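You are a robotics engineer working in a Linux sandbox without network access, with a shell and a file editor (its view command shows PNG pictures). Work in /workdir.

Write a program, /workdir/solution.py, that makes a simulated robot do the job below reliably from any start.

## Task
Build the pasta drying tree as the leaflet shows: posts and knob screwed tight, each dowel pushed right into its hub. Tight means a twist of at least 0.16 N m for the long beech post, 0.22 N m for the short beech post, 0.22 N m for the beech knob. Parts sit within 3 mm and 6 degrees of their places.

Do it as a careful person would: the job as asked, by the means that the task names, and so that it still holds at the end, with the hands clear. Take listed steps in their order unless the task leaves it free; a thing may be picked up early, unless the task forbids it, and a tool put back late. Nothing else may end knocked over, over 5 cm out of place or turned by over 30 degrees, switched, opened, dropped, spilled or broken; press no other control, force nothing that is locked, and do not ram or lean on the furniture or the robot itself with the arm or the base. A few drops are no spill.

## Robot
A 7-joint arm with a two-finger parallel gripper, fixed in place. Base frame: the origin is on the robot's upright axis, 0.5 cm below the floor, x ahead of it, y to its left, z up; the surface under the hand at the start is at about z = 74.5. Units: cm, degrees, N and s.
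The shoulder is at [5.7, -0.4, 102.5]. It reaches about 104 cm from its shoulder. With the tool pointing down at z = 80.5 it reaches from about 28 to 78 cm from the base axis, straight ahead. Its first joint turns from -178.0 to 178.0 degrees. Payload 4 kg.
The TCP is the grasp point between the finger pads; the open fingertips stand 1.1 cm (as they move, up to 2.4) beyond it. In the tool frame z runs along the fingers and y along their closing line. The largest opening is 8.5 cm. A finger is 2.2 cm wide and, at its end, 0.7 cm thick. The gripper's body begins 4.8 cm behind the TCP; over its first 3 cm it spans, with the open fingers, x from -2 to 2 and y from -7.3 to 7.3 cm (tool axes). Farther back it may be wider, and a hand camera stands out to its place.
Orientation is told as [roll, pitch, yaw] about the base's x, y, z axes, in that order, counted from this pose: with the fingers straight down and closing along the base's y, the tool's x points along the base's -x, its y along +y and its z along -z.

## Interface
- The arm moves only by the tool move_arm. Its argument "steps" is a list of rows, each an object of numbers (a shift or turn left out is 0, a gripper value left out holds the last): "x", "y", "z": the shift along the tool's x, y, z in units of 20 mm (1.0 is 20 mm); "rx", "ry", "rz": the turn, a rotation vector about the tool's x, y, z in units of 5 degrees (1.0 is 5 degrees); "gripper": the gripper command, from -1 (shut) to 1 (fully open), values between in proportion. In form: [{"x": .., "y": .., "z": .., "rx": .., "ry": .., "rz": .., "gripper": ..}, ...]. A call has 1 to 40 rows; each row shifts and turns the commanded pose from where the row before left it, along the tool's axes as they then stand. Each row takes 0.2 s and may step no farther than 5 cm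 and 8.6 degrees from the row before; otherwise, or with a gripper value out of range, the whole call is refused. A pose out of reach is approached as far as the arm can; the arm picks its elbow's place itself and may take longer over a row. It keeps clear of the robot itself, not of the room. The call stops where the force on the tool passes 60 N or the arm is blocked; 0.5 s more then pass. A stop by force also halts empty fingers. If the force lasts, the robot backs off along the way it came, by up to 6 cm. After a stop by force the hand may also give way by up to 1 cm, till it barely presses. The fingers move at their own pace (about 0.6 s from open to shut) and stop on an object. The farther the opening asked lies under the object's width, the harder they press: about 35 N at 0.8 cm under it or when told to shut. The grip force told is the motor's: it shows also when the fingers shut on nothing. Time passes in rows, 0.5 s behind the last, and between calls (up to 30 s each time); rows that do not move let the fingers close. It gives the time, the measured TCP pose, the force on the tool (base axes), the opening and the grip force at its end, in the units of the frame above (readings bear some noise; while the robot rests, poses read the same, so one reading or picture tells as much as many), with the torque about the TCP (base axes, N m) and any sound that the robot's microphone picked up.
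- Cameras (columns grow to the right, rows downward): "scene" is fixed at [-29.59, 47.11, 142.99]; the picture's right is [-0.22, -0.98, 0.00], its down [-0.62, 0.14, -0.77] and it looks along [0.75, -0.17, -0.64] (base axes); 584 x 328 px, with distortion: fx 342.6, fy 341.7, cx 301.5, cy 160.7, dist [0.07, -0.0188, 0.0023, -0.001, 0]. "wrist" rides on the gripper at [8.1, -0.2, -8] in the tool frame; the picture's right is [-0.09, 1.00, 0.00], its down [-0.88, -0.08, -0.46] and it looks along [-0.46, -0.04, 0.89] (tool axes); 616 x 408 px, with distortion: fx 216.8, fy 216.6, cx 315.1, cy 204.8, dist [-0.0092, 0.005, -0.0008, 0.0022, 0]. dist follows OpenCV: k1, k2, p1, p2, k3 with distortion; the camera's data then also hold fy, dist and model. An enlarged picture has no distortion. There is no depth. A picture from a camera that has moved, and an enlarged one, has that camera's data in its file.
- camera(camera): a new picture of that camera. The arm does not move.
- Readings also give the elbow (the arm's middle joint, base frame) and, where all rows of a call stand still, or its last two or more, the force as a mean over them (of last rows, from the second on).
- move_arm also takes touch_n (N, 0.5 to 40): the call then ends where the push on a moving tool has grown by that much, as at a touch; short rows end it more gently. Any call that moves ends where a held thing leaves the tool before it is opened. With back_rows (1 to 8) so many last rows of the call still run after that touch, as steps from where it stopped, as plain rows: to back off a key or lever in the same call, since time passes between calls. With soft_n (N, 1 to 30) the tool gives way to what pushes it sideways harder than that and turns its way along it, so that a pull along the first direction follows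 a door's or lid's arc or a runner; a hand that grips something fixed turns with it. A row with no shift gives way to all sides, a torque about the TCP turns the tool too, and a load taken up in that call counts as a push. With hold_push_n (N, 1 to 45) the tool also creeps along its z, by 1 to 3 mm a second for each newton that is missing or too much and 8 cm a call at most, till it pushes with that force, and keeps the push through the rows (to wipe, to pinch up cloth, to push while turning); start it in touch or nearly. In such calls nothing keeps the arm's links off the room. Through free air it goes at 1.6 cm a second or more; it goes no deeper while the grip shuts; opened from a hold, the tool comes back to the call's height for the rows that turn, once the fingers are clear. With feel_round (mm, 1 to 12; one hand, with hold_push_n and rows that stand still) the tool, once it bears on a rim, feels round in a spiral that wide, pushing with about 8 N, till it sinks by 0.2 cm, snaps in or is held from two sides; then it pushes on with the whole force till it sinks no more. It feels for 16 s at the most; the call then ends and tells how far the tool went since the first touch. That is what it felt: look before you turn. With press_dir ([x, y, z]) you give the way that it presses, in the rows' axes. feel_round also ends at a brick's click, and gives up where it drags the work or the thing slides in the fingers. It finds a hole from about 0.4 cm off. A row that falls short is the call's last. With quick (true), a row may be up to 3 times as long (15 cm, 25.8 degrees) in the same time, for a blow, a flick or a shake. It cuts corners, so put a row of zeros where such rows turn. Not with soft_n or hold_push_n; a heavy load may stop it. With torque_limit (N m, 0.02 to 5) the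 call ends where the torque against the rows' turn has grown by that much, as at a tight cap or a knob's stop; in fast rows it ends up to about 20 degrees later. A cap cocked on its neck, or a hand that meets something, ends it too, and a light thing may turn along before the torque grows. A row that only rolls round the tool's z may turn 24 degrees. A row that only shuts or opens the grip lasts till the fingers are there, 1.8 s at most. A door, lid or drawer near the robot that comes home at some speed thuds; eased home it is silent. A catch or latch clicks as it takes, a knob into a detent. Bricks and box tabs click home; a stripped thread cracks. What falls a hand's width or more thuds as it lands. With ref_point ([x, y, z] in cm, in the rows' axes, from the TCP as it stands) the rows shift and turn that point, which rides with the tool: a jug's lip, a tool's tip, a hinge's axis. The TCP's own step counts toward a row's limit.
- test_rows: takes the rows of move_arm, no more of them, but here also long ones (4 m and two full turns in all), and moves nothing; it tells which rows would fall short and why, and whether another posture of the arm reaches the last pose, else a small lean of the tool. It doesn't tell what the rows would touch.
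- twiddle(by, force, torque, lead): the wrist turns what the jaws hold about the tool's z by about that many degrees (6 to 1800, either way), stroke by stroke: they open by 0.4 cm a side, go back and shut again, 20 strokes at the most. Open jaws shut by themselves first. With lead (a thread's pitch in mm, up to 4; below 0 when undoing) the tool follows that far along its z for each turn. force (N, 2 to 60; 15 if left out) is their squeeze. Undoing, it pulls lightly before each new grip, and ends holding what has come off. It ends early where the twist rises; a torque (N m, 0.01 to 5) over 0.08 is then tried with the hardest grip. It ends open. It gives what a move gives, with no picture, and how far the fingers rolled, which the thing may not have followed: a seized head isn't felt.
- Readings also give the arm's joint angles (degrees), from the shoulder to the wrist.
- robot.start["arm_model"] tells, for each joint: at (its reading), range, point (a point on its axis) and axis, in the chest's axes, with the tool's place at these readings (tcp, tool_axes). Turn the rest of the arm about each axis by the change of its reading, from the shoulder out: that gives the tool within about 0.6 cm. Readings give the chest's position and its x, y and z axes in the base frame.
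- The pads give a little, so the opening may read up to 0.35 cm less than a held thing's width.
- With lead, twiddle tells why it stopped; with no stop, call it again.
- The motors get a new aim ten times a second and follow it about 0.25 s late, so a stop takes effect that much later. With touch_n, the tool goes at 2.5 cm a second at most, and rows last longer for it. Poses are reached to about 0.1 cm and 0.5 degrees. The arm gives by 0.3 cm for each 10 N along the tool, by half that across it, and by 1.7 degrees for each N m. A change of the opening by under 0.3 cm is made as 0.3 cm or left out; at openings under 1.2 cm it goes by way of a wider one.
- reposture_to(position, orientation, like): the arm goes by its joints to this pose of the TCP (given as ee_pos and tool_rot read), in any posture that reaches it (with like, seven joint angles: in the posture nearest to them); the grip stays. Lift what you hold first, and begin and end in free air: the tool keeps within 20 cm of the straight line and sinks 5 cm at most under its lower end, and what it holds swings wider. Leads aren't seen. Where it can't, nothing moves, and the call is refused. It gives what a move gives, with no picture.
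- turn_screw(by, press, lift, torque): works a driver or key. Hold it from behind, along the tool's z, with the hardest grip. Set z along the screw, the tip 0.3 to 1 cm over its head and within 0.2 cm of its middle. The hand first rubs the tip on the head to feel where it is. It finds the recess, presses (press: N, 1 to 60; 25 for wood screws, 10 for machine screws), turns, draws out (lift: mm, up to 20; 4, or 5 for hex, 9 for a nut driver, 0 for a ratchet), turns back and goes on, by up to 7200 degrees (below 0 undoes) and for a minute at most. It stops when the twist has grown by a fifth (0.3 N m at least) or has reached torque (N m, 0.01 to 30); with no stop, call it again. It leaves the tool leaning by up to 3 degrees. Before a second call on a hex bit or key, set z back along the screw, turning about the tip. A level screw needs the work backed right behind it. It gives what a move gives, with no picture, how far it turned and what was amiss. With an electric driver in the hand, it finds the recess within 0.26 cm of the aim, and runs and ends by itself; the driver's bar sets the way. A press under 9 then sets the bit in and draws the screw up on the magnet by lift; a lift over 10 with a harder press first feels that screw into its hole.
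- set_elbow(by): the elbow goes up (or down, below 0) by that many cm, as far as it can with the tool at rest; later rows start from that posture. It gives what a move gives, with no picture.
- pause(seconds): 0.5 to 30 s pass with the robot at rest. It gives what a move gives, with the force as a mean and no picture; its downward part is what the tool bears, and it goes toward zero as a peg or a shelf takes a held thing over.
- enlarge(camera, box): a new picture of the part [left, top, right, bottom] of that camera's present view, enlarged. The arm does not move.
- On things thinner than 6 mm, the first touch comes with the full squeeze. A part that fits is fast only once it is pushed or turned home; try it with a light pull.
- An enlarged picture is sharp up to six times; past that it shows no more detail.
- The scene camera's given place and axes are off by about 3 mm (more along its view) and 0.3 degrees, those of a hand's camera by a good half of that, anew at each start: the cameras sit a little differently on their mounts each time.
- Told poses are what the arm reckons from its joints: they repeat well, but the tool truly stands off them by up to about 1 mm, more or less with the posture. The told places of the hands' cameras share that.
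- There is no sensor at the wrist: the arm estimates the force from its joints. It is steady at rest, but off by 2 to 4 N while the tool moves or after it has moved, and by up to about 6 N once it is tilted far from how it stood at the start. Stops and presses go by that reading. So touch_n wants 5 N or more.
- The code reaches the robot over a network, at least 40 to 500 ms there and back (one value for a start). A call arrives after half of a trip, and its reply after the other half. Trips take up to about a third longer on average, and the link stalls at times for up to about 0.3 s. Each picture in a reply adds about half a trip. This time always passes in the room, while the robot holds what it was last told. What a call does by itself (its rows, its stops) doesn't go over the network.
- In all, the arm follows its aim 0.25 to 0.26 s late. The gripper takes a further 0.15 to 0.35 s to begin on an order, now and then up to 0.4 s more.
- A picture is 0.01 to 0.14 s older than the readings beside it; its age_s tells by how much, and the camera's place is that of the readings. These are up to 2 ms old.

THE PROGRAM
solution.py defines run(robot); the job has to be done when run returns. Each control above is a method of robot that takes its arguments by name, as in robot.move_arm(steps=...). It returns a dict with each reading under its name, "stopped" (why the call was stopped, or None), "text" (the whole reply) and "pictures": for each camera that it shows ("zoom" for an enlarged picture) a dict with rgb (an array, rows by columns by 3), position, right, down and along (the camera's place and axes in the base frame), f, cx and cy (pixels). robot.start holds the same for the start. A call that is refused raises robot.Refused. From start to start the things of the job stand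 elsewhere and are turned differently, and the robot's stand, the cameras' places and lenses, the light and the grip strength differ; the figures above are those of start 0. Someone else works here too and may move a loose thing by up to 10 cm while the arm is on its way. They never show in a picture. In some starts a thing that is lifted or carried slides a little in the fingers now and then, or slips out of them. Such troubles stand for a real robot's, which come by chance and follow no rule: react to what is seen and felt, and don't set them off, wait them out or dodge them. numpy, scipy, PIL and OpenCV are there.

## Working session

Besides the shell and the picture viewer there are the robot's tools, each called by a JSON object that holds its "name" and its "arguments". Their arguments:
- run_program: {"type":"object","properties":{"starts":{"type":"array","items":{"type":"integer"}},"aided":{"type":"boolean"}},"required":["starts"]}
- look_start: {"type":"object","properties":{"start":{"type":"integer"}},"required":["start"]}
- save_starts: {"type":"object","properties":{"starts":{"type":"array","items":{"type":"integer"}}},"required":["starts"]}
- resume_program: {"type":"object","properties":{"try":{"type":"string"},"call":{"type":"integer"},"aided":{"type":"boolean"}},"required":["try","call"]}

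Start 0 reads:
clock: 0.0
ee_pos: [52.61, 2.68, 102.74]
tool_rot: [0.0, 0.0, 0.1]
contact_force: [0.0, 0.0, 0.0]
moment: [0.0, 0.0, 0.0]
gripper_width: 8.53
gripper_force: 0.1
joint angles: [-33.6, 37.7, -67.9, 79.9, 34.7, 84.9, 147.3]
elbow: [26.6, -14.79, 136.12]
chest position: [0.01, 0.0, 102.47]
chest axes: [[1.0, 0.0004, 0.0], [-0.0004, 1.0, 0.0], [0.0, 0.0, 1.0]]
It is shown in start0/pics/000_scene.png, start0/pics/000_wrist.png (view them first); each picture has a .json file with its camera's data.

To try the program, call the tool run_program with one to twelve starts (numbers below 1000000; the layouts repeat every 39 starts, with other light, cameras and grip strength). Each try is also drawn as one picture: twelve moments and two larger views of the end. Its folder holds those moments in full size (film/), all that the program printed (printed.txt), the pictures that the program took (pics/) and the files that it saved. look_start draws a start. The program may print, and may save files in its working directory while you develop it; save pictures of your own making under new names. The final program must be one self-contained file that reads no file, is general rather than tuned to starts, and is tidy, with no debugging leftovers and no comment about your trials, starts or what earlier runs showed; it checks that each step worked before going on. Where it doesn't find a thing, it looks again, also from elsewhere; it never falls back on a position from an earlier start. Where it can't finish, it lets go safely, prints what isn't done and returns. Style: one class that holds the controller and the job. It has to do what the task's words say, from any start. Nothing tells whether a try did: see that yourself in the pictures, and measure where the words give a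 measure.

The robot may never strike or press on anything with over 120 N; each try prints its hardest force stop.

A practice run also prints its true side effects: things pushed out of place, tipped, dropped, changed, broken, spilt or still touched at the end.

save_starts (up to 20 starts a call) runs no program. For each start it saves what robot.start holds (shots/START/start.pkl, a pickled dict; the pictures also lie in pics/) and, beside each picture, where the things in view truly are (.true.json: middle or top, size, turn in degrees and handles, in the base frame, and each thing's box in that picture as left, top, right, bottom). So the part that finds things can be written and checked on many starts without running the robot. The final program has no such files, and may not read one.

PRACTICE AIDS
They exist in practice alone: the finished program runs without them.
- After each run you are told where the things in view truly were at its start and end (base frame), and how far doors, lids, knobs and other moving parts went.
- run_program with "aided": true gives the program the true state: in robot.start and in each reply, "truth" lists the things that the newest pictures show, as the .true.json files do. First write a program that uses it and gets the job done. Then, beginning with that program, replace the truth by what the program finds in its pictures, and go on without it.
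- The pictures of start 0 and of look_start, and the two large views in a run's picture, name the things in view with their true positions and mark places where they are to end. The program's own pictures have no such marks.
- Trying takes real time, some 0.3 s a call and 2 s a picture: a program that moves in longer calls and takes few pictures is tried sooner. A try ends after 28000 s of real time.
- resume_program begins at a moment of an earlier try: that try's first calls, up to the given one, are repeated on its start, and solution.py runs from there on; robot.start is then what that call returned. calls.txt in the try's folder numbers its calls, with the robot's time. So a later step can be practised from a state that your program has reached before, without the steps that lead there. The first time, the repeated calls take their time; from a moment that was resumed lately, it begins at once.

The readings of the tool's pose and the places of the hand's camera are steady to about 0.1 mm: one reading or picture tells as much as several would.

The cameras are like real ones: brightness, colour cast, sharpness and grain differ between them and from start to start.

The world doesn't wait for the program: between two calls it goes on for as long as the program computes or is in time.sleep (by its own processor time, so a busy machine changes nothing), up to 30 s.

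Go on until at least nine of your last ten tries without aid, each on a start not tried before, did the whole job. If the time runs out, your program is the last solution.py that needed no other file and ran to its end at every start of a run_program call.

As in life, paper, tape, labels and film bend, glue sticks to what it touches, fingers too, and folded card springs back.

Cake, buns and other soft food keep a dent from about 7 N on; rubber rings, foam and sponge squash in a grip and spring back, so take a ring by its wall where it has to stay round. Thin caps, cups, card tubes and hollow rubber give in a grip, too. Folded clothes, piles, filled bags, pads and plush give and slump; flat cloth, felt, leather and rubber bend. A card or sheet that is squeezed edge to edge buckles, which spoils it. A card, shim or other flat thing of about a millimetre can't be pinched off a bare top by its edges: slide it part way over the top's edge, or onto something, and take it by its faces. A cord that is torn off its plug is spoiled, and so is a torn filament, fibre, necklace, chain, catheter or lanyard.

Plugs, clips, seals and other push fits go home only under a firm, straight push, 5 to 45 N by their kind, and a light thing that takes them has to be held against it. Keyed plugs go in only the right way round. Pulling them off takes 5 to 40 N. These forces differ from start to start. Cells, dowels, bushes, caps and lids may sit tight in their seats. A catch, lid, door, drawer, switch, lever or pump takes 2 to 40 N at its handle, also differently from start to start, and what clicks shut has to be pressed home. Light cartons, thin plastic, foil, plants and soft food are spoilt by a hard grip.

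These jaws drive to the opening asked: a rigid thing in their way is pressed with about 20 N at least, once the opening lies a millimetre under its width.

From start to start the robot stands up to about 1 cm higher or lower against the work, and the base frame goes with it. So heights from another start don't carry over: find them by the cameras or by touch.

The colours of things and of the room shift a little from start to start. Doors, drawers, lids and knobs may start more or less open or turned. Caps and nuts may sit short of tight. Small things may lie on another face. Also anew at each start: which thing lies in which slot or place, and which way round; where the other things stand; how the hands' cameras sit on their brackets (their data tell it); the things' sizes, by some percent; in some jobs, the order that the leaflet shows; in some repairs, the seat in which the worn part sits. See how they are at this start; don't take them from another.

```bash
cd /workdir; ls -laR . | head -50; cat start0/pics/*.json; nproc; free -g; python3 -c "import cv2, numpy, scipy; print(cv2.__version__, numpy.__version__, scipy.__version__)"
```

```text
.:
total 16
drwxr-xr-x  4 agent agent 4096 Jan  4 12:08 .
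drwxr-xr-x 22 root  root  4096 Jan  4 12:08 ..
drwxr-xr-x  2 agent agent 4096 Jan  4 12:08 pics
drwxr-xr-x  3 agent agent 4096 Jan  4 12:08 start0

./pics:
total 8
drwxr-xr-x 2 agent agent 4096 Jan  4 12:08 .
drwxr-xr-x 4 agent agent 4096 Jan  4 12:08 ..

./start0:
total 12
drwxr-xr-x 3 agent agent 4096 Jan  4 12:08 .
drwxr-xr-x 4 agent agent 4096 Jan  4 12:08 ..
drwxr-xr-x 2 agent agent 4096 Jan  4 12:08 pics

./start0/pics:
total 684
drwxr-xr-x 2 agent agent   4096 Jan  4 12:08 .
drwxr-xr-x 3 agent agent   4096 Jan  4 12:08 ..
-rw-r--r-- 1 agent agent    274 Jan  1  1970 000_scene.json
-rw-r--r-- 1 agent agent 307217 Jan  1  1970 000_scene.png
-rw-r--r-- 1 agent agent    272 Jan  1  1970 000_wrist.json
-rw-r--r-- 1 agent agent 372555 Jan  1  1970 000_wrist.png
{"position": [-29.59, 47.11, 142.99], "right": [-0.2154, -0.9765, 0.0], "down": [-0.6233, 0.1375, -0.7698], "along": [0.7517, -0.1658, -0.6383], "f": 342.6, "cx": 301.5, "cy": 160.7, "fy": 341.7, "dist": [0.07, -0.0188, 0.0023, -0.001, 0], "model": "radial", "age_s": 0.107}{"position": [44.51, 2.33, 110.73], "right": [0.0855, 0.9963, 0.002], "down": [0.8827, -0.0768, 0.4637], "along": [0.4621, -0.0378, -0.886], "f": 216.8, "cx": 315.1, "cy": 204.8, "fy": 216.6, "dist": [-0.0092, 0.005, -0.0008, 0.0022, 0], "model": "radial", "age_s": 0.106}2
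               total        used        free      shared  buff/cache   available
Mem:               3           0           3           0           0           3
Swap:              0           0           0
4.12.0 2.3.5 1.16.1
```

View /workdir/start0/pics/000_scene.png

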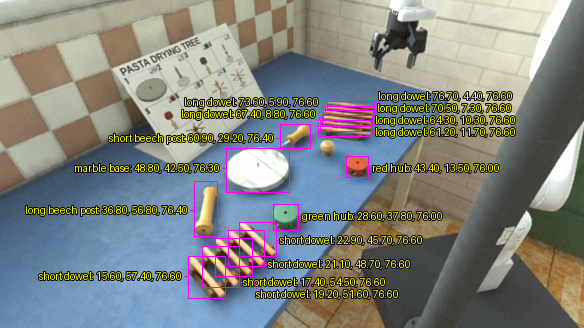

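View /workdir/start0/pics/000_wrist.png

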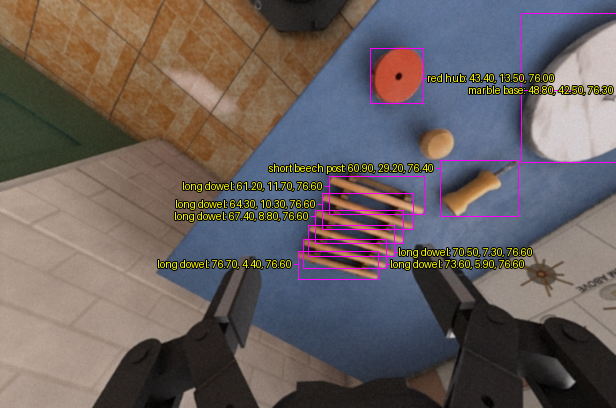

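{"name": "save_starts", "arguments": {"starts": [0,1,2,3,4,5,6,7,8,9,10,11,12,13,14,15,16,17,18,19]}}

```text
shots/0: start.pkl, pics/000_scene.true.json, pics/000_wrist.true.json
shots/1: start.pkl, pics/000_scene.true.json, pics/000_wrist.true.json
shots/2: start.pkl, pics/000_scene.true.json, pics/000_wrist.true.json
shots/3: start.pkl, pics/000_scene.true.json, pics/000_wrist.true.json
shots/4: start.pkl, pics/000_scene.true.json, pics/000_wrist.true.json
shots/5: start.pkl, pics/000_scene.true.json, pics/000_wrist.true.json
shots/6: start.pkl, pics/000_scene.true.json, pics/000_wrist.true.json
shots/7: start.pkl, pics/000_scene.true.json, pics/000_wrist.true.json
shots/8: start.pkl, pics/000_scene.true.json, pics/000_wrist.true.json
shots/9: start.pkl, pics/000_scene.true.json, pics/000_wrist.true.json
shots/10: start.pkl, pics/000_scene.true.json, pics/000_wrist.true.json
shots/11: start.pkl, pics/000_scene.true.json, pics/000_wrist.true.json
shots/12: start.pkl, pics/000_scene.true.json, pics/000_wrist.true.json
shots/13: start.pkl, pics/000_scene.true.json, pics/000_wrist.true.json
shots/14: start.pkl, pics/000_scene.true.json, pics/000_wrist.true.json
shots/15: start.pkl, pics/000_scene.true.json, pics/000_wrist.true.json
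shots/16: start.pkl, pics/000_scene.true.json, pics/000_wrist.true.json
shots/17: start.pkl, pics/000_scene.true.json, pics/000_wrist.true.json
shots/18: start.pkl, pics/000_scene.true.json, pics/000_wrist.true.json
shots/19: start.pkl, pics/000_scene.true.json, pics/000_wrist.true.json
```

{"name": "look_start", "arguments": {"start": 1}}

```text
clock: 0.0
ee_pos: [18.76, 41.9, 101.02]
tool_rot: [-0.1, 0.1, -0.1]
contact_force: [0.0, 0.0, 0.0]
moment: [0.0, 0.0, 0.0]
gripper_width: 8.53
gripper_force: 0.0
joint angles: [72.8, 19.6, 0.0, 89.2, -0.1, 71.3, 107.1]
elbow: [10.71, 13.3, 142.11]
chest position: [-0.01, 0.02, 102.49]
chest axes: [[1.0, 0.0002, 0.0], [-0.0002, 1.0, 0.0], [0.0, 0.0, 1.0]]
pictures: runs/002_start1/pics/000_scene.png, runs/002_start1/pics/000_wrist.png
```

```bash
cd /workdir; ls shots/0 shots/0/pics; cat shots/0/pics/000_scene.true.json; echo; cat shots/0/pics/000_wrist.true.json; python3 -c "
import pickle
d=pickle.load(open('shots/0/start.pkl','rb'))
for k,v in d.items():
    if k=='pictures':
        for c,p in v.items():
            print(c,{a:(b if a!='rgb' else b.shape) for a,b in p.items()})
    else: print(k,v)
"
```

```text
shots/0:
pics
start.pkl

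shots/0/pics:
000_scene.json
000_scene.png
000_scene.true.json
000_wrist.json
000_wrist.png
000_wrist.true.json
{"time_s": 0.0, "things": [{"name": "marble base", "centre": [48.8, 42.5, 76.3], "size": [18.2, 18.2, 3.6], "yaw": -65.0, "tilt": 0, "foot_top_z": [74.5, 78.2], "box": [226, 148, 289, 192]}, {"name": "green hub", "centre": [28.6, 37.8, 76.0], "size": [6.3, 6.3, 3.0], "yaw": 122.0, "tilt": 0, "foot_top_z": [74.5, 77.5], "box": [273, 204, 298, 230]}, {"name": "short dowel", "centre": [15.6, 57.4, 76.6], "size": [1.3, 1.3, 12.3], "yaw": -58.0, "tilt": 90, "foot_top_z": [75.9, 77.4], "box": [188, 256, 225, 298]}, {"name": "short dowel", "centre": [17.4, 54.5, 76.6], "size": [1.3, 1.3, 12.3], "yaw": -58.0, "tilt": 90, "foot_top_z": [75.9, 77.4], "box": [202, 246, 239, 287]}, {"name": "short dowel", "centre": [19.2, 51.6, 76.6], "size": [1.3, 1.3, 12.3], "yaw": -58.0, "tilt": 90, "foot_top_z": [75.9, 77.4], "box": [215, 238, 252, 276]}, {"name": "short dowel", "centre": [21.1, 48.7, 76.6], "size": [1.3, 1.3, 12.3], "yaw": -58.0, "tilt": 90, "foot_top_z": [75.9, 77.4], "box": [228, 230, 264, 266]}, {"name": "short dowel", "centre": [22.9, 45.7, 76.6], "size": [1.3, 1.3, 12.3], "yaw": -58.0, "tilt": 90, "foot_top_z": [75.9, 77.4], "box": [239, 222, 276, 256]}, {"name": "red hub", "centre": [43.4, 13.5, 76.0], "size": [6.2, 6.3, 3.0], "yaw": 21.0, "tilt": 0, "foot_top_z": [74.5, 77.5], "box": [346, 156, 368, 177]}, {"name": "long dowel", "centre": [61.2, 11.7, 76.6], "size": [1.3, 1.3, 17.7], "yaw": -25.0, "tilt": 90, "foot_top_z": [75.9, 77.4], "box": [318, 126, 371, 136]}, {"name": "long dowel", "centre": [64.3, 10.3, 76.6], "size": [1.3, 1.3, 17.7], "yaw": -25.0, "tilt": 90, "foot_top_z": [75.9, 77.4], "box": [320, 120, 371, 131]}, {"name": "long dowel", "centre": [67.4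, 8.8, 76.6], "size": [1.3, 1.3, 17.7], "yaw": -25.0, "tilt": 90, "foot_top_z": [75.9, 77.4], "box": [322, 115, 372, 125]}, {"name": "long dowel", "centre": [70.5, 7.3, 76.6], "size": [1.3, 1.3, 17.7], "yaw": -25.0, "tilt": 90, "foot_top_z": [75.9, 77.4], "box": [323, 110, 373, 120]}, {"name": "long dowel", "centre": [73.6, 5.9, 76.6], "size": [1.3, 1.3, 17.7], "yaw": -25.0, "tilt": 90, "foot_top_z": [75.9, 77.4], "box": [325, 106, 374, 115]}, {"name": "long dowel", "centre": [76.7, 4.4, 76.6], "size": [1.3, 1.3, 17.7], "yaw": -25.0, "tilt": 90, "foot_top_z": [75.9, 77.4], "box": [327, 101, 374, 110]}, {"name": "long beech post", "centre": [36.8, 56.8, 76.4], "size": [4.1, 4.1, 17.5], "yaw": -8.0, "tilt": 91, "foot_top_z": [74.2, 78.6], "box": [194, 181, 217, 236]}, {"name": "short beech post", "centre": [60.9, 29.2, 76.4], "size": [4.1, 4.1, 12.1], "yaw": 128.0, "tilt": 92, "foot_top_z": [74.2, 78.6], "box": [280, 124, 310, 148]}]}
{"time_s": 0.0, "things": [{"name": "marble base", "centre": [48.8, 42.5, 76.3], "size": [18.2, 18.2, 3.6], "yaw": -65.0, "tilt": 0, "foot_top_z": [74.5, 78.2], "box": [521, 13, 642, 162]}, {"name": "green hub", "centre": [28.6, 37.8, 76.0], "size": [6.3, 6.3, 3.0], "yaw": 122.0, "tilt": 0, "foot_top_z": [74.5, 77.5]}, {"name": "short dowel", "centre": [15.6, 57.4, 76.6], "size": [1.3, 1.3, 12.3], "yaw": -58.0, "tilt": 90, "foot_top_z": [75.9, 77.4]}, {"name": "short dowel", "centre": [17.4, 54.5, 76.6], "size": [1.3, 1.3, 12.3], "yaw": -58.0, "tilt": 90, "foot_top_z": [75.9, 77.4]}, {"name": "short dowel", "centre": [19.2, 51.6, 76.6], "size": [1.3, 1.3, 12.3], "yaw": -58.0, "tilt": 90, "foot_top_z": [75.9, 77.4]}, {"name": "short dowel", "centre": [21.1, 48.7, 76.6], "size": [1.3, 1.3, 12.3], "yaw": -58.0, "tilt": 90, "foot_top_z": [75.9, 77.4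]}, {"name": "short dowel", "centre": [22.9, 45.7, 76.6], "size": [1.3, 1.3, 12.3], "yaw": -58.0, "tilt": 90, "foot_top_z": [75.9, 77.4]}, {"name": "red hub", "centre": [43.4, 13.5, 76.0], "size": [6.2, 6.3, 3.0], "yaw": 21.0, "tilt": 0, "foot_top_z": [74.5, 77.5], "box": [370, 48, 423, 103]}, {"name": "long dowel", "centre": [61.2, 11.7, 76.6], "size": [1.3, 1.3, 17.7], "yaw": -25.0, "tilt": 90, "foot_top_z": [75.9, 77.4], "box": [329, 176, 424, 214]}, {"name": "long dowel", "centre": [64.3, 10.3, 76.6], "size": [1.3, 1.3, 17.7], "yaw": -25.0, "tilt": 90, "foot_top_z": [75.9, 77.4], "box": [322, 193, 413, 229]}, {"name": "long dowel", "centre": [67.4, 8.8, 76.6], "size": [1.3, 1.3, 17.7], "yaw": -25.0, "tilt": 90, "foot_top_z": [75.9, 77.4], "box": [315, 210, 403, 243]}, {"name": "long dowel", "centre": [70.5, 7.3, 76.6], "size": [1.3, 1.3, 17.7], "yaw": -25.0, "tilt": 90, "foot_top_z": [75.9, 77.4], "box": [308, 225, 394, 256]}, {"name": "long dowel", "centre": [73.6, 5.9, 76.6], "size": [1.3, 1.3, 17.7], "yaw": -25.0, "tilt": 90, "foot_top_z": [75.9, 77.4], "box": [303, 239, 386, 268]}, {"name": "long dowel", "centre": [76.7, 4.4, 76.6], "size": [1.3, 1.3, 17.7], "yaw": -25.0, "tilt": 90, "foot_top_z": [75.9, 77.4], "box": [298, 251, 378, 279]}, {"name": "long beech post", "centre": [36.8, 56.8, 76.4], "size": [4.1, 4.1, 17.5], "yaw": -8.0, "tilt": 91, "foot_top_z": [74.2, 78.6]}, {"name": "short beech post", "centre": [60.9, 29.2, 76.4], "size": [4.1, 4.1, 12.1], "yaw": 128.0, "tilt": 92, "foot_top_z": [74.2, 78.6], "box": [440, 160, 518, 216]}]}stopped None
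text clock: 0.0
ee_pos: [52.61, 2.68, 102.74]
tool_rot: [0.0, 0.0, 0.1]
contact_force: [0.0, 0.0, 0.0]
moment: [0.0, 0.0, 0.0]
gripper_width: 8.53
gripper_force: 0.1
joint angles: [-33.6, 37.7, -67.9, 79.9, 34.7, 84.9, 147.3]
elbow: [26.6, -14.79, 136.12]
chest position: [0.01, 0.0, 102.47]
chest axes: [[1.0, 0.0004, 0.0], [-0.0004, 1.0, 0.0], [0.0, 0.0, 1.0]]
clock 0.0
ee_pos [52.61, 2.68, 102.74]
tool_rot [0.0, 0.0, 0.1]
contact_force [0.0, 0.0, 0.0]
moment [0.0, 0.0, 0.0]
gripper_width 8.53
gripper_force 0.1
joint angles [-33.6, 37.7, -67.9, 79.9, 34.7, 84.9, 147.3]
elbow [26.6, -14.79, 136.12]
chest position [0.01, 0.0, 102.47]
chest axes [[1.0, 0.0004, 0.0], [-0.0004, 1.0, 0.0], [0.0, 0.0, 1.0]]
scene {'position': array([-29.59,  47.11, 142.99]), 'right': array([-0.2154, -0.9765,  0.    ]), 'down': array([-0.6233,  0.1375, -0.7698]), 'along': array([ 0.7517, -0.1658, -0.6383]), 'f': 342.6, 'cx': 301.5, 'cy': 160.7, 'fy': 341.7, 'dist': array([ 0.07  , -0.0188,  0.0023, -0.001 ,  0.    ]), 'model': 'radial', 'age_s': 0.107, 'rgb': (328, 584, 3)}
wrist {'position': array([ 44.51,   2.33, 110.73]), 'right': array([0.0855, 0.9963, 0.002 ]), 'down': array([ 0.8827, -0.0768,  0.4637]), 'along': array([ 0.4621, -0.0378, -0.886 ]), 'f': 216.8, 'cx': 315.1, 'cy': 204.8, 'fy': 216.6, 'dist': array([-0.0092,  0.005 , -0.0008,  0.0022,  0.    ]), 'model': 'radial', 'age_s': 0.106, 'rgb': (408, 616, 3)}
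arm_model {'at': [-33.59, 37.73, -67.9, 79.93, 34.7, 84.9, 147.29], 'range': [[-175.0, 175.0], [-126.0, 126.0], [-175.0, 175.0], [2.0, 145.0], [-175.0, 175.0], [-117.0, 117.0], [-175.0, 175.0]], 'point': [[6.0, 0.0, -12.84], [5.7, -0.45, 0.0], [16.08, -8.1, 16.64], [26.54, -14.77, 33.64], [43.75, -3.08, 32.16], [52.62, 2.64, 31.22], [52.61, 2.66, 14.47]], 'axis': [[0.0, 0.0, 1.0], [0.5532, 0.833, 0.0], [-0.5098, 0.3386, -0.7909], [-0.4023, 0.7188, 0.567], [-0.8378, -0.5387, 0.0885], [-0.5408, 0.8411, 0.0], [-0.0004, -0.0002, 1.0]], 'slides': [False, False, False, False, False, False, False], 'tcp': [52.62, 2.66, 0.27], 'tool_axes': [[-1.0, -0.0005, -0.0004], [-0.0005, 1.0, 0.0002], [0.0004, 0.0002, -1.0]]}
```

{"name": "save_starts", "arguments": {"starts": [20,21,22,23,24,25,26,27,28,29,30,31,32,33,34,35,36,37,38]}}

```text
shots/20: start.pkl, pics/000_scene.true.json, pics/000_wrist.true.json
shots/21: start.pkl, pics/000_scene.true.json, pics/000_wrist.true.json
shots/22: start.pkl, pics/000_scene.true.json, pics/000_wrist.true.json
shots/23: start.pkl, pics/000_scene.true.json, pics/000_wrist.true.json
shots/24: start.pkl, pics/000_scene.true.json, pics/000_wrist.true.json
shots/25: start.pkl, pics/000_scene.true.json, pics/000_wrist.true.json
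shots/26: start.pkl, pics/000_scene.true.json, pics/000_wrist.true.json
shots/27: start.pkl, pics/000_scene.true.json, pics/000_wrist.true.json
shots/28: start.pkl, pics/000_scene.true.json, pics/000_wrist.true.json
shots/29: start.pkl, pics/000_scene.true.json, pics/000_wrist.true.json
shots/30: start.pkl, pics/000_scene.true.json, pics/000_wrist.true.json
shots/31: start.pkl, pics/000_scene.true.json, pics/000_wrist.true.json
shots/32: start.pkl, pics/000_scene.true.json, pics/000_wrist.true.json
shots/33: start.pkl, pics/000_scene.true.json, pics/000_wrist.true.json
shots/34: start.pkl, pics/000_scene.true.json, pics/000_wrist.true.json
shots/35: start.pkl, pics/000_scene.true.json, pics/000_wrist.true.json
shots/36: start.pkl, pics/000_scene.true.json, pics/000_wrist.true.json
shots/37: start.pkl, pics/000_scene.true.json, pics/000_wrist.true.json
shots/38: start.pkl, pics/000_scene.true.json, pics/000_wrist.true.json
```

View /workdir/runs/002_start1/pics/000_scene.png

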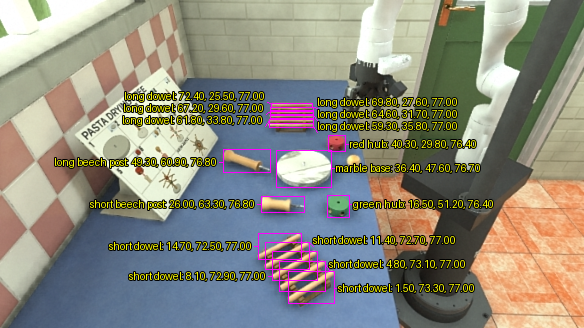

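```bash
cd /workdir; mkdir -p dev view; cat > dev/sheet.py <<'E'
import cv2, numpy as np, pickle
for cam in ['scene','wrist']:
  for k in range(0,39,9):
    ims=[]
    for s in range(k,k+9):
        if s<39:
            im=pickle.load(open(f'shots/{s}/start.pkl','rb'))['pictures'][cam]['rgb'][:,:,::-1].copy()
            print(s,cam,im.shape)
            im=cv2.resize(im,(584,328) if cam=='scene' else (616,408))
            cv2.putText(im,str(s),(5,20),0,0.7,(0,255,255),2)
        else: im=np.zeros_like(ims[0])
        ims.append(im)
    cv2.imwrite(f'view/sheet_{cam}_{k}.png',np.vstack([np.hstack(ims[i:i+3]) for i in (0,3,6)]))
E
python3 dev/sheet.py | awk '{print $2,$3,$4}' | sort | uniq -c
```

```text
     39 scene (328, 584,
     39 wrist (408, 616,
```

View /workdir/view/sheet_scene_0.png

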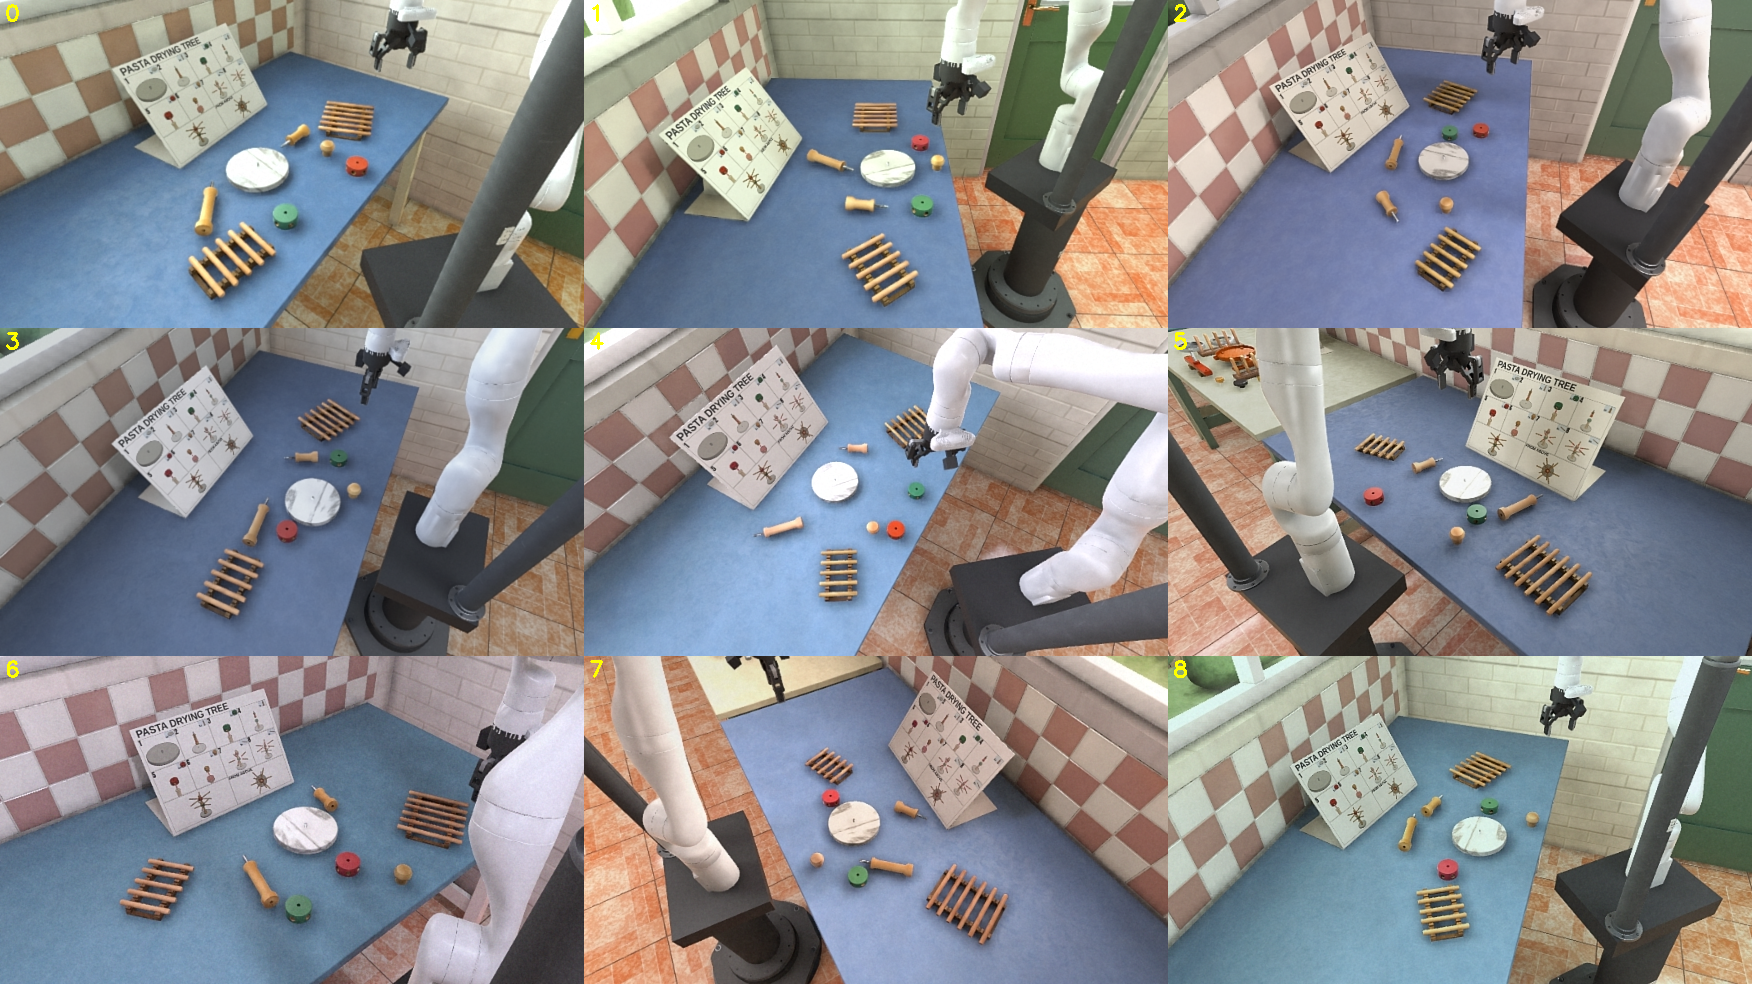

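View /workdir/view/sheet_scene_9.png

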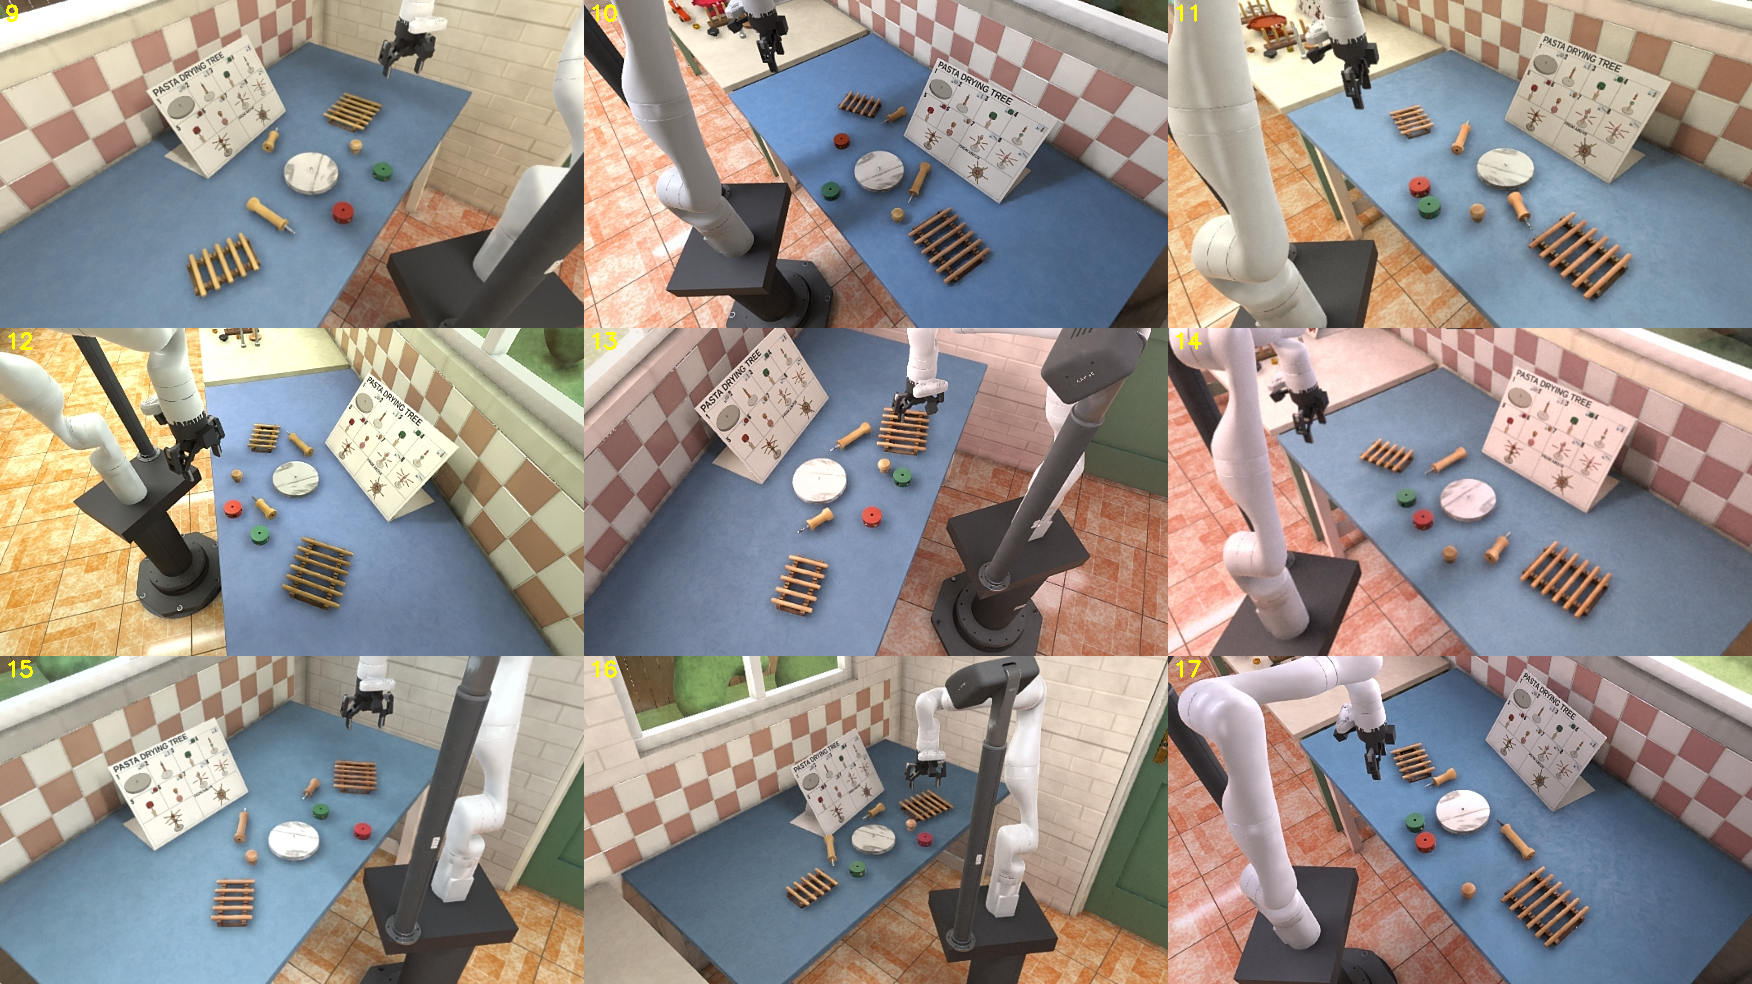

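```bash
cd /workdir; cat > solution.py <<'E'
import numpy as np
def run(robot):
    r=robot.enlarge(camera='scene', box=[295,20,465,175])
    print(r['text']); print({k:(v if k!='rgb' else v.shape) for k,v in r['pictures']['zoom'].items()})
    for b in ([305,30,385,100],[375,45,460,115],[298,80,380,150],[365,90,450,170],[260,130,330,180],[180,100,280,160],[270,160,380,220],[320,200,430,300],[190,150,225,182]):
        r=robot.enlarge(camera='scene', box=b)
        print({k:(v if k!='rgb' else v.shape) for k,v in r['pictures']['zoom'].items()})
    print(robot.start['truth'])
    print(dir(robot))
E
```

```text
(no output)
```

{"name": "run_program", "arguments": {"starts": [5], "aided": true}}

```text
start 5: the program ran to its end; ended at 3 s after 10 calls; force stops 0; side effects: none; picture: runs/004_start5/film.png
truly, at the start (base frame, cm): marble base middle [52.0, -4.9, 75.7], turned -88.0 degrees; green hub middle [42.7, -15.9, 75.4], turned -150.0 degrees; short dowel middle [48.7, 37.5, 75.9], turned -77.0 degrees; short dowel middle [49.5, 34.3, 75.9], turned -77.0 degrees; short dowel middle [50.2, 31.3, 75.9], turned -77.0 degrees; short dowel middle [50.9, 28.4, 75.9], turned -77.0 degrees; short dowel middle [51.6, 25.4, 75.9], turned -77.0 degrees; red hub middle [30.7, 13.4, 75.4], turned 98.0 degrees; long dowel middle [37.5, -32.7, 75.9], turned -102.0 degrees; long dowel middle [36.8, -35.7, 75.9], turned -102.0 degrees; long dowel middle [36.2, -38.7, 75.9], turned -102.0 degrees; long dowel middle [35.5, -41.7, 75.9], turned -102.0 degrees; long dowel middle [34.9, -44.7, 75.9], turned -102.0 degrees; long dowel middle [34.2, -47.9, 75.9], turned -102.0 degrees; long beech post middle [53.6, -24.5, 75.7], turned -20.0 degrees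; short beech post middle [52.6, 10.8, 75.7], turned -19.0 degrees
truly, at the end (base frame, cm): marble base middle [52.0, -4.9, 75.7], turned -88.0 degrees; green hub middle [42.7, -15.9, 75.4], turned -150.0 degrees; short dowel middle [48.7, 37.5, 75.9], turned -77.0 degrees; short dowel middle [49.5, 34.3, 75.9], turned -77.0 degrees; short dowel middle [50.2, 31.3, 75.9], turned -77.0 degrees; short dowel middle [50.9, 28.4, 75.9], turned -77.0 degrees; short dowel middle [51.6, 25.4, 75.9], turned -77.0 degrees; red hub middle [30.7, 13.4, 75.4], turned 98.0 degrees; long dowel middle [37.5, -32.7, 75.9], turned -102.0 degrees; long dowel middle [36.8, -35.7, 75.9], turned -102.0 degrees; long dowel middle [36.2, -38.7, 75.9], turned -102.0 degrees; long dowel middle [35.5, -41.7, 75.9], turned -102.0 degrees; long dowel middle [34.9, -44.7, 75.9], turned -102.0 degrees; long dowel middle [34.2, -47.9, 75.9], turned -102.0 degrees; long beech post middle [53.6, -24.5, 75.7], turned -20.0 degrees; short beech post middle [52.6, 10.8, 75.7], turned -19.0 degrees
ub', 'centre': [42.7, -15.9, 75.4], 'size': [5.6, 5.6, 2.7], 'yaw': -150.0, 'tilt': 0, 'foot_top_z': [74.0, 76.7]}, {'name': 'short dowel', 'centre': [48.7, 37.5, 75.9], 'size': [1.2, 1.2, 11.0], 'yaw': -77.0, 'tilt': 90, 'foot_top_z': [75.3, 76.6]}, {'name': 'short dowel', 'centre': [49.5, 34.3, 75.9], 'size': [1.2, 1.2, 11.0], 'yaw': -77.0, 'tilt': 90, 'foot_top_z': [75.3, 76.6]}, {'name': 'short dowel', 'centre': [50.2, 31.3, 75.9], 'size': [1.2, 1.2, 11.0], 'yaw': -77.0, 'tilt': 90, 'foot_top_z': [75.3, 76.6]}, {'name': 'short dowel', 'centre': [50.9, 28.4, 75.9], 'size': [1.2, 1.2, 11.0], 'yaw': -77.0, 'tilt': 90, 'foot_top_z': [75.3, 76.6]}, {'name': 'short dowel', 'centre': [51.6, 25.4, 75.9], 'size':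 [1.2, 1.2, 11.0], 'yaw': -77.0, 'tilt': 90, 'foot_top_z': [75.3, 76.6]}, {'name': 'red hub', 'centre': [30.7, 13.4, 75.4], 'size': [5.6, 5.7, 2.7], 'yaw': 98.0, 'tilt': 0, 'foot_top_z': [74.0, 76.7]}, {'name': 'long dowel', 'centre': [37.5, -32.7, 75.9], 'size': [1.2, 1.2, 15.8], 'yaw': -102.0, 'tilt': 90, 'foot_top_z': [75.3, 76.6]}, {'name': 'long dowel', 'centre': [36.8, -35.7, 75.9], 'size': [1.2, 1.2, 15.8], 'yaw': -102.0, 'tilt': 90, 'foot_top_z': [75.3, 76.6]}, {'name': 'long dowel', 'centre': [36.2, -38.7, 75.9], 'size': [1.2, 1.2, 15.8], 'yaw': -102.0, 'tilt': 90, 'foot_top_z': [75.3, 76.6]}, {'name': 'long dowel', 'centre': [35.5, -41.7, 75.9], 'size': [1.2, 1.2, 15.8], 'yaw': -102.0, 'tilt': 90, 'foot_top_z': [75.3, 76.6]}, {'name': 'long dowel', 'centre': [34.9, -44.7, 75.9], 'size': [1.2, 1.2, 15.8], 'yaw': -102.0, 'tilt': 90, 'foot_top_z': [75.3, 76.6]}, {'name': 'long dowel', 'centre': [34.2, -47.9, 75.9], 'size': [1.2, 1.2, 15.8], 'yaw': -102.0, 'tilt': 90, 'foot_top_z': [75.3, 76.6]}, {'name': 'long beech post', 'centre': [53.6, -24.5, 75.7], 'size': [3.6, 3.6, 15.6], 'yaw': -20.0, 'tilt': 91, 'foot_top_z': [73.8, 77.7]}, {'name': 'short beech post', 'centre': [52.6, 10.8, 75.7], 'size': [3.6, 3.6, 10.8], 'yaw': -19.0, 'tilt': 92, 'foot_top_z': [73.7, 77.7]}]
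['Refused', '__class__', '__copy__', '__deepcopy__', '__delattr__', '__dict__', '__dir__', '__doc__', '__eq__', '__firstlineno__', '__format__', '__ge__', '__getattr__', '__getattribute__', '__getstate__', '__gt__', '__hash__', '__init__', '__init_subclass__', '__le__', '__lt__', '__module__', '__ne__', '__new__', '__reduce__', '__reduce_ex__', '__repr__', '__setattr__', '__sizeof__', '__static_attributes__', '__str__', '__subclasshook__', '__weakref__', '_answer', '_n', 'start']
```

```bash
cd /workdir; ls -R runs/004_start5; cut -c1-400 runs/004_start5/printed.txt | head -30; cat runs/004_start5/calls.txt
```

```text
runs/004_start5:
calls.txt
film
film.png
pics
printed.txt
solution.py

runs/004_start5/film:
00_0s.png
01_0s.png
02_0s.png
03_0s.png
04_0s.png
05_0s.png
06_3s.png
07_3s.png
08_3s.png
09_3s.png
10_3s.png
11_3s.png

runs/004_start5/pics:
000_scene.json
000_scene.png
000_wrist.json
000_wrist.png
001_zoom.json
001_zoom.png
002_zoom.json
002_zoom.png
003_zoom.json
003_zoom.png
004_zoom.json
004_zoom.png
005_zoom.json
005_zoom.png
006_zoom.json
006_zoom.png
007_zoom.json
007_zoom.png
008_zoom.json
008_zoom.png
009_zoom.json
009_zoom.png
010_zoom.json
010_zoom.png
2.13 times; it has an f, cx and cy of its own
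{'position': array([-16.41, -56.65, 146.42]), 'right': array([ 0.5962, -0.8029,  0.    ]), 'down': array([-0.5296, -0.3932, -0.7516]), 'along': array([ 0.6034,  0.4481, -0.6596]), 'f': 749.7, 'cx': 125.3, 'cy': 306.0, 'age_s': 0.098, 'rgb': (327, 584, 3)}
{'position': array([-16.41, -56.65, 146.42]), 'right': array([ 0.5962, -0.8029,  0.    ]), 'down': array([-0.5296, -0.3932, -0.7516]), 'along': array([ 0.6034,  0.4481, -0.6596]), 'f': 1664.6, 'cx': 83.3, 'cy': 633.6, 'age_s': 0.097, 'rgb': (327, 584, 3)}
{'position': array([-16.41, -56.65, 146.42]), 'right': array([ 0.5962, -0.8029,  0.    ]), 'down': array([-0.5296, -0.3932, -0.7516]), 'along': array([ 0.6034,  0.4481, -0.6596]), 'f': 1655.0, 'cx': -250.0, 'cy': 559.4, 'age_s': 0.107, 'rgb': (327, 584, 3)}
{'position': array([-16.41, -56.65, 146.42]), 'right': array([ 0.5962, -0.8029,  0.    ]), 'down': array([-0.5296, -0.3932, -0.7516]), 'along': array([ 0.6034,  0.4481, -0.6596]), 'f': 1651.2, 'cx': 112.3, 'cy': 398.0, 'age_s': 0.083, 'rgb': (327, 584, 3)}
{'position': array([-16.41, -56.65, 146.42]), 'right': array([ 0.5962, -0.8029,  0.    ]), 'down': array([-0.5296, -0.3932, -0.7516]), 'along': array([ 0.6034,  0.4481, -0.6596]), 'f': 1445.2, 'cx': -142.2, 'cy': 307.1, 'age_s': 0.083, 'rgb': (327, 584, 3)}
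{'position': array([-16.41, -56.65, 146.42]), 'right': array([ 0.5962, -0.8029,  0.    ]), 'down': array([-0.5296, -0.3932, -0.7516]), 'along': array([ 0.6034,  0.4481, -0.6596]), 'f': 2302.1, 'cx': 327.8, 'cy': 229.7, 'age_s': 0.082, 'rgb': (327, 584, 3)}
{'position': array([-16.41, -56.65, 146.42]), 'right': array([ 0.5962, -0.8029,  0.    ]), 'down': array([-0.5296, -0.3932, -0.7516]), 'along': array([ 0.6034,  0.4481, -0.6596]), 'f': 1920.5, 'cx': 673.7, 'cy': 354.8, 'age_s': 0.102, 'rgb': (327, 584, 3)}
{'position': array([-16.41, -56.65, 146.42]), 'right': array([ 0.5962, -0.8029,  0.    ]), 'down': array([-0.5296, -0.3932, -0.7516]), 'along': array([ 0.6034,  0.4481, -0.6596]), 'f': 1876.5, 'cx': 162.3, 'cy': 31.0, 'age_s': 0.111, 'rgb': (327, 584, 3)}
{'position': array([-16.41, -56.65, 146.42]), 'right': array([ 0.5962, -0.8029,  0.    ]), 'down': array([-0.5296, -0.3932, -0.7516]), 'along': array([ 0.6034,  0.4481, -0.6596]), 'f': 1161.3, 'cx': 49.0, 'cy': -114.4, 'age_s': 0.11, 'rgb': (327, 584, 3)}
{'position': array([-16.41, -56.65, 146.42]), 'right': array([ 0.5962, -0.8029,  0.    ]), 'down': array([-0.5296, -0.3932, -0.7516]), 'along': array([ 0.6034,  0.4481, -0.6596]), 'f': 3609.4, 'cx': 1239.7, 'cy': 154.5, 'age_s': 0.087, 'rgb': (327, 584, 3)}
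[{'name': 'marble base', 'centre': [52.0, -4.9, 75.7], 'size': [16.3, 16.3, 3.3], 'yaw': -88.0, 'tilt': 0, 'foot_top_z': [74.0, 77.3]}, {'name': 'green hub', 'centre': [42.7, -15.9, 75.4], 'size': [5.6, 5.6, 2.7], 'yaw': -150.0, 'tilt': 0, 'foot_top_z': [74.0, 76.7]}, {'name': 'short dowel', 'centre': [48.7, 37.5, 75.9], 'size': [1.2, 1.2, 11.0], 'yaw': -77.0, 'tilt': 90, 'foot_top_z': [75.3, 76.6
['Refused', '__class__', '__copy__', '__deepcopy__', '__delattr__', '__dict__', '__dir__', '__doc__', '__eq__', '__firstlineno__', '__format__', '__ge__', '__getattr__', '__getattribute__', '__getstate__', '__gt__', '__hash__', '__init__', '__init_subclass__', '__le__', '__lt__', '__module__', '__ne__', '__new__', '__reduce__', '__reduce_ex__', '__repr__', '__setattr__', '__sizeof__', '__static_at
1 0.1 s enlarge
2 0.4 s enlarge
3 0.7 s enlarge
4 1.0 s enlarge
5 1.3 s enlarge
6 1.6 s enlarge
7 2.0 s enlarge
8 2.3 s enlarge
9 2.6 s enlarge
10 2.9 s enlarge
```

```bash
cd /workdir; cat > dev/tile.py <<'E'
import sys, cv2, numpy as np
# tile.py out cols scale files...
out,cols,sc=sys.argv[1],int(sys.argv[2]),float(sys.argv[3])
ims=[]
for f in sys.argv[4:]:
    im=cv2.imread(f)
    im=cv2.resize(im,None,fx=sc,fy=sc,interpolation=cv2.INTER_CUBIC if sc>1 else cv2.INTER_AREA)
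    cv2.putText(im,f.split('/')[-1][:-4],(3,12),0,0.45,(0,255,255),1)
    ims.append(im)
h=max(i.shape[0] for i in ims); w=max(i.shape[1] for i in ims)
ims=[cv2.copyMakeBorder(i,0,h-i.shape[0],0,w-i.shape[1],0) for i in ims]
while len(ims)%cols: ims.append(np.zeros_like(ims[0]))
cv2.imwrite(out,np.vstack([np.hstack(ims[i:i+cols]) for i in range(0,len(ims),cols)]))
E
P=runs/004_start5/pics; python3 dev/tile.py view/a.png 2 1.5 $P/00[2-5]_zoom.png;  python3 dev/tile.py view/b.png 3 1 $P/001_zoom.png $P/00[6-9]_zoom.png $P/010_zoom.png
```

```text
(no output)
```

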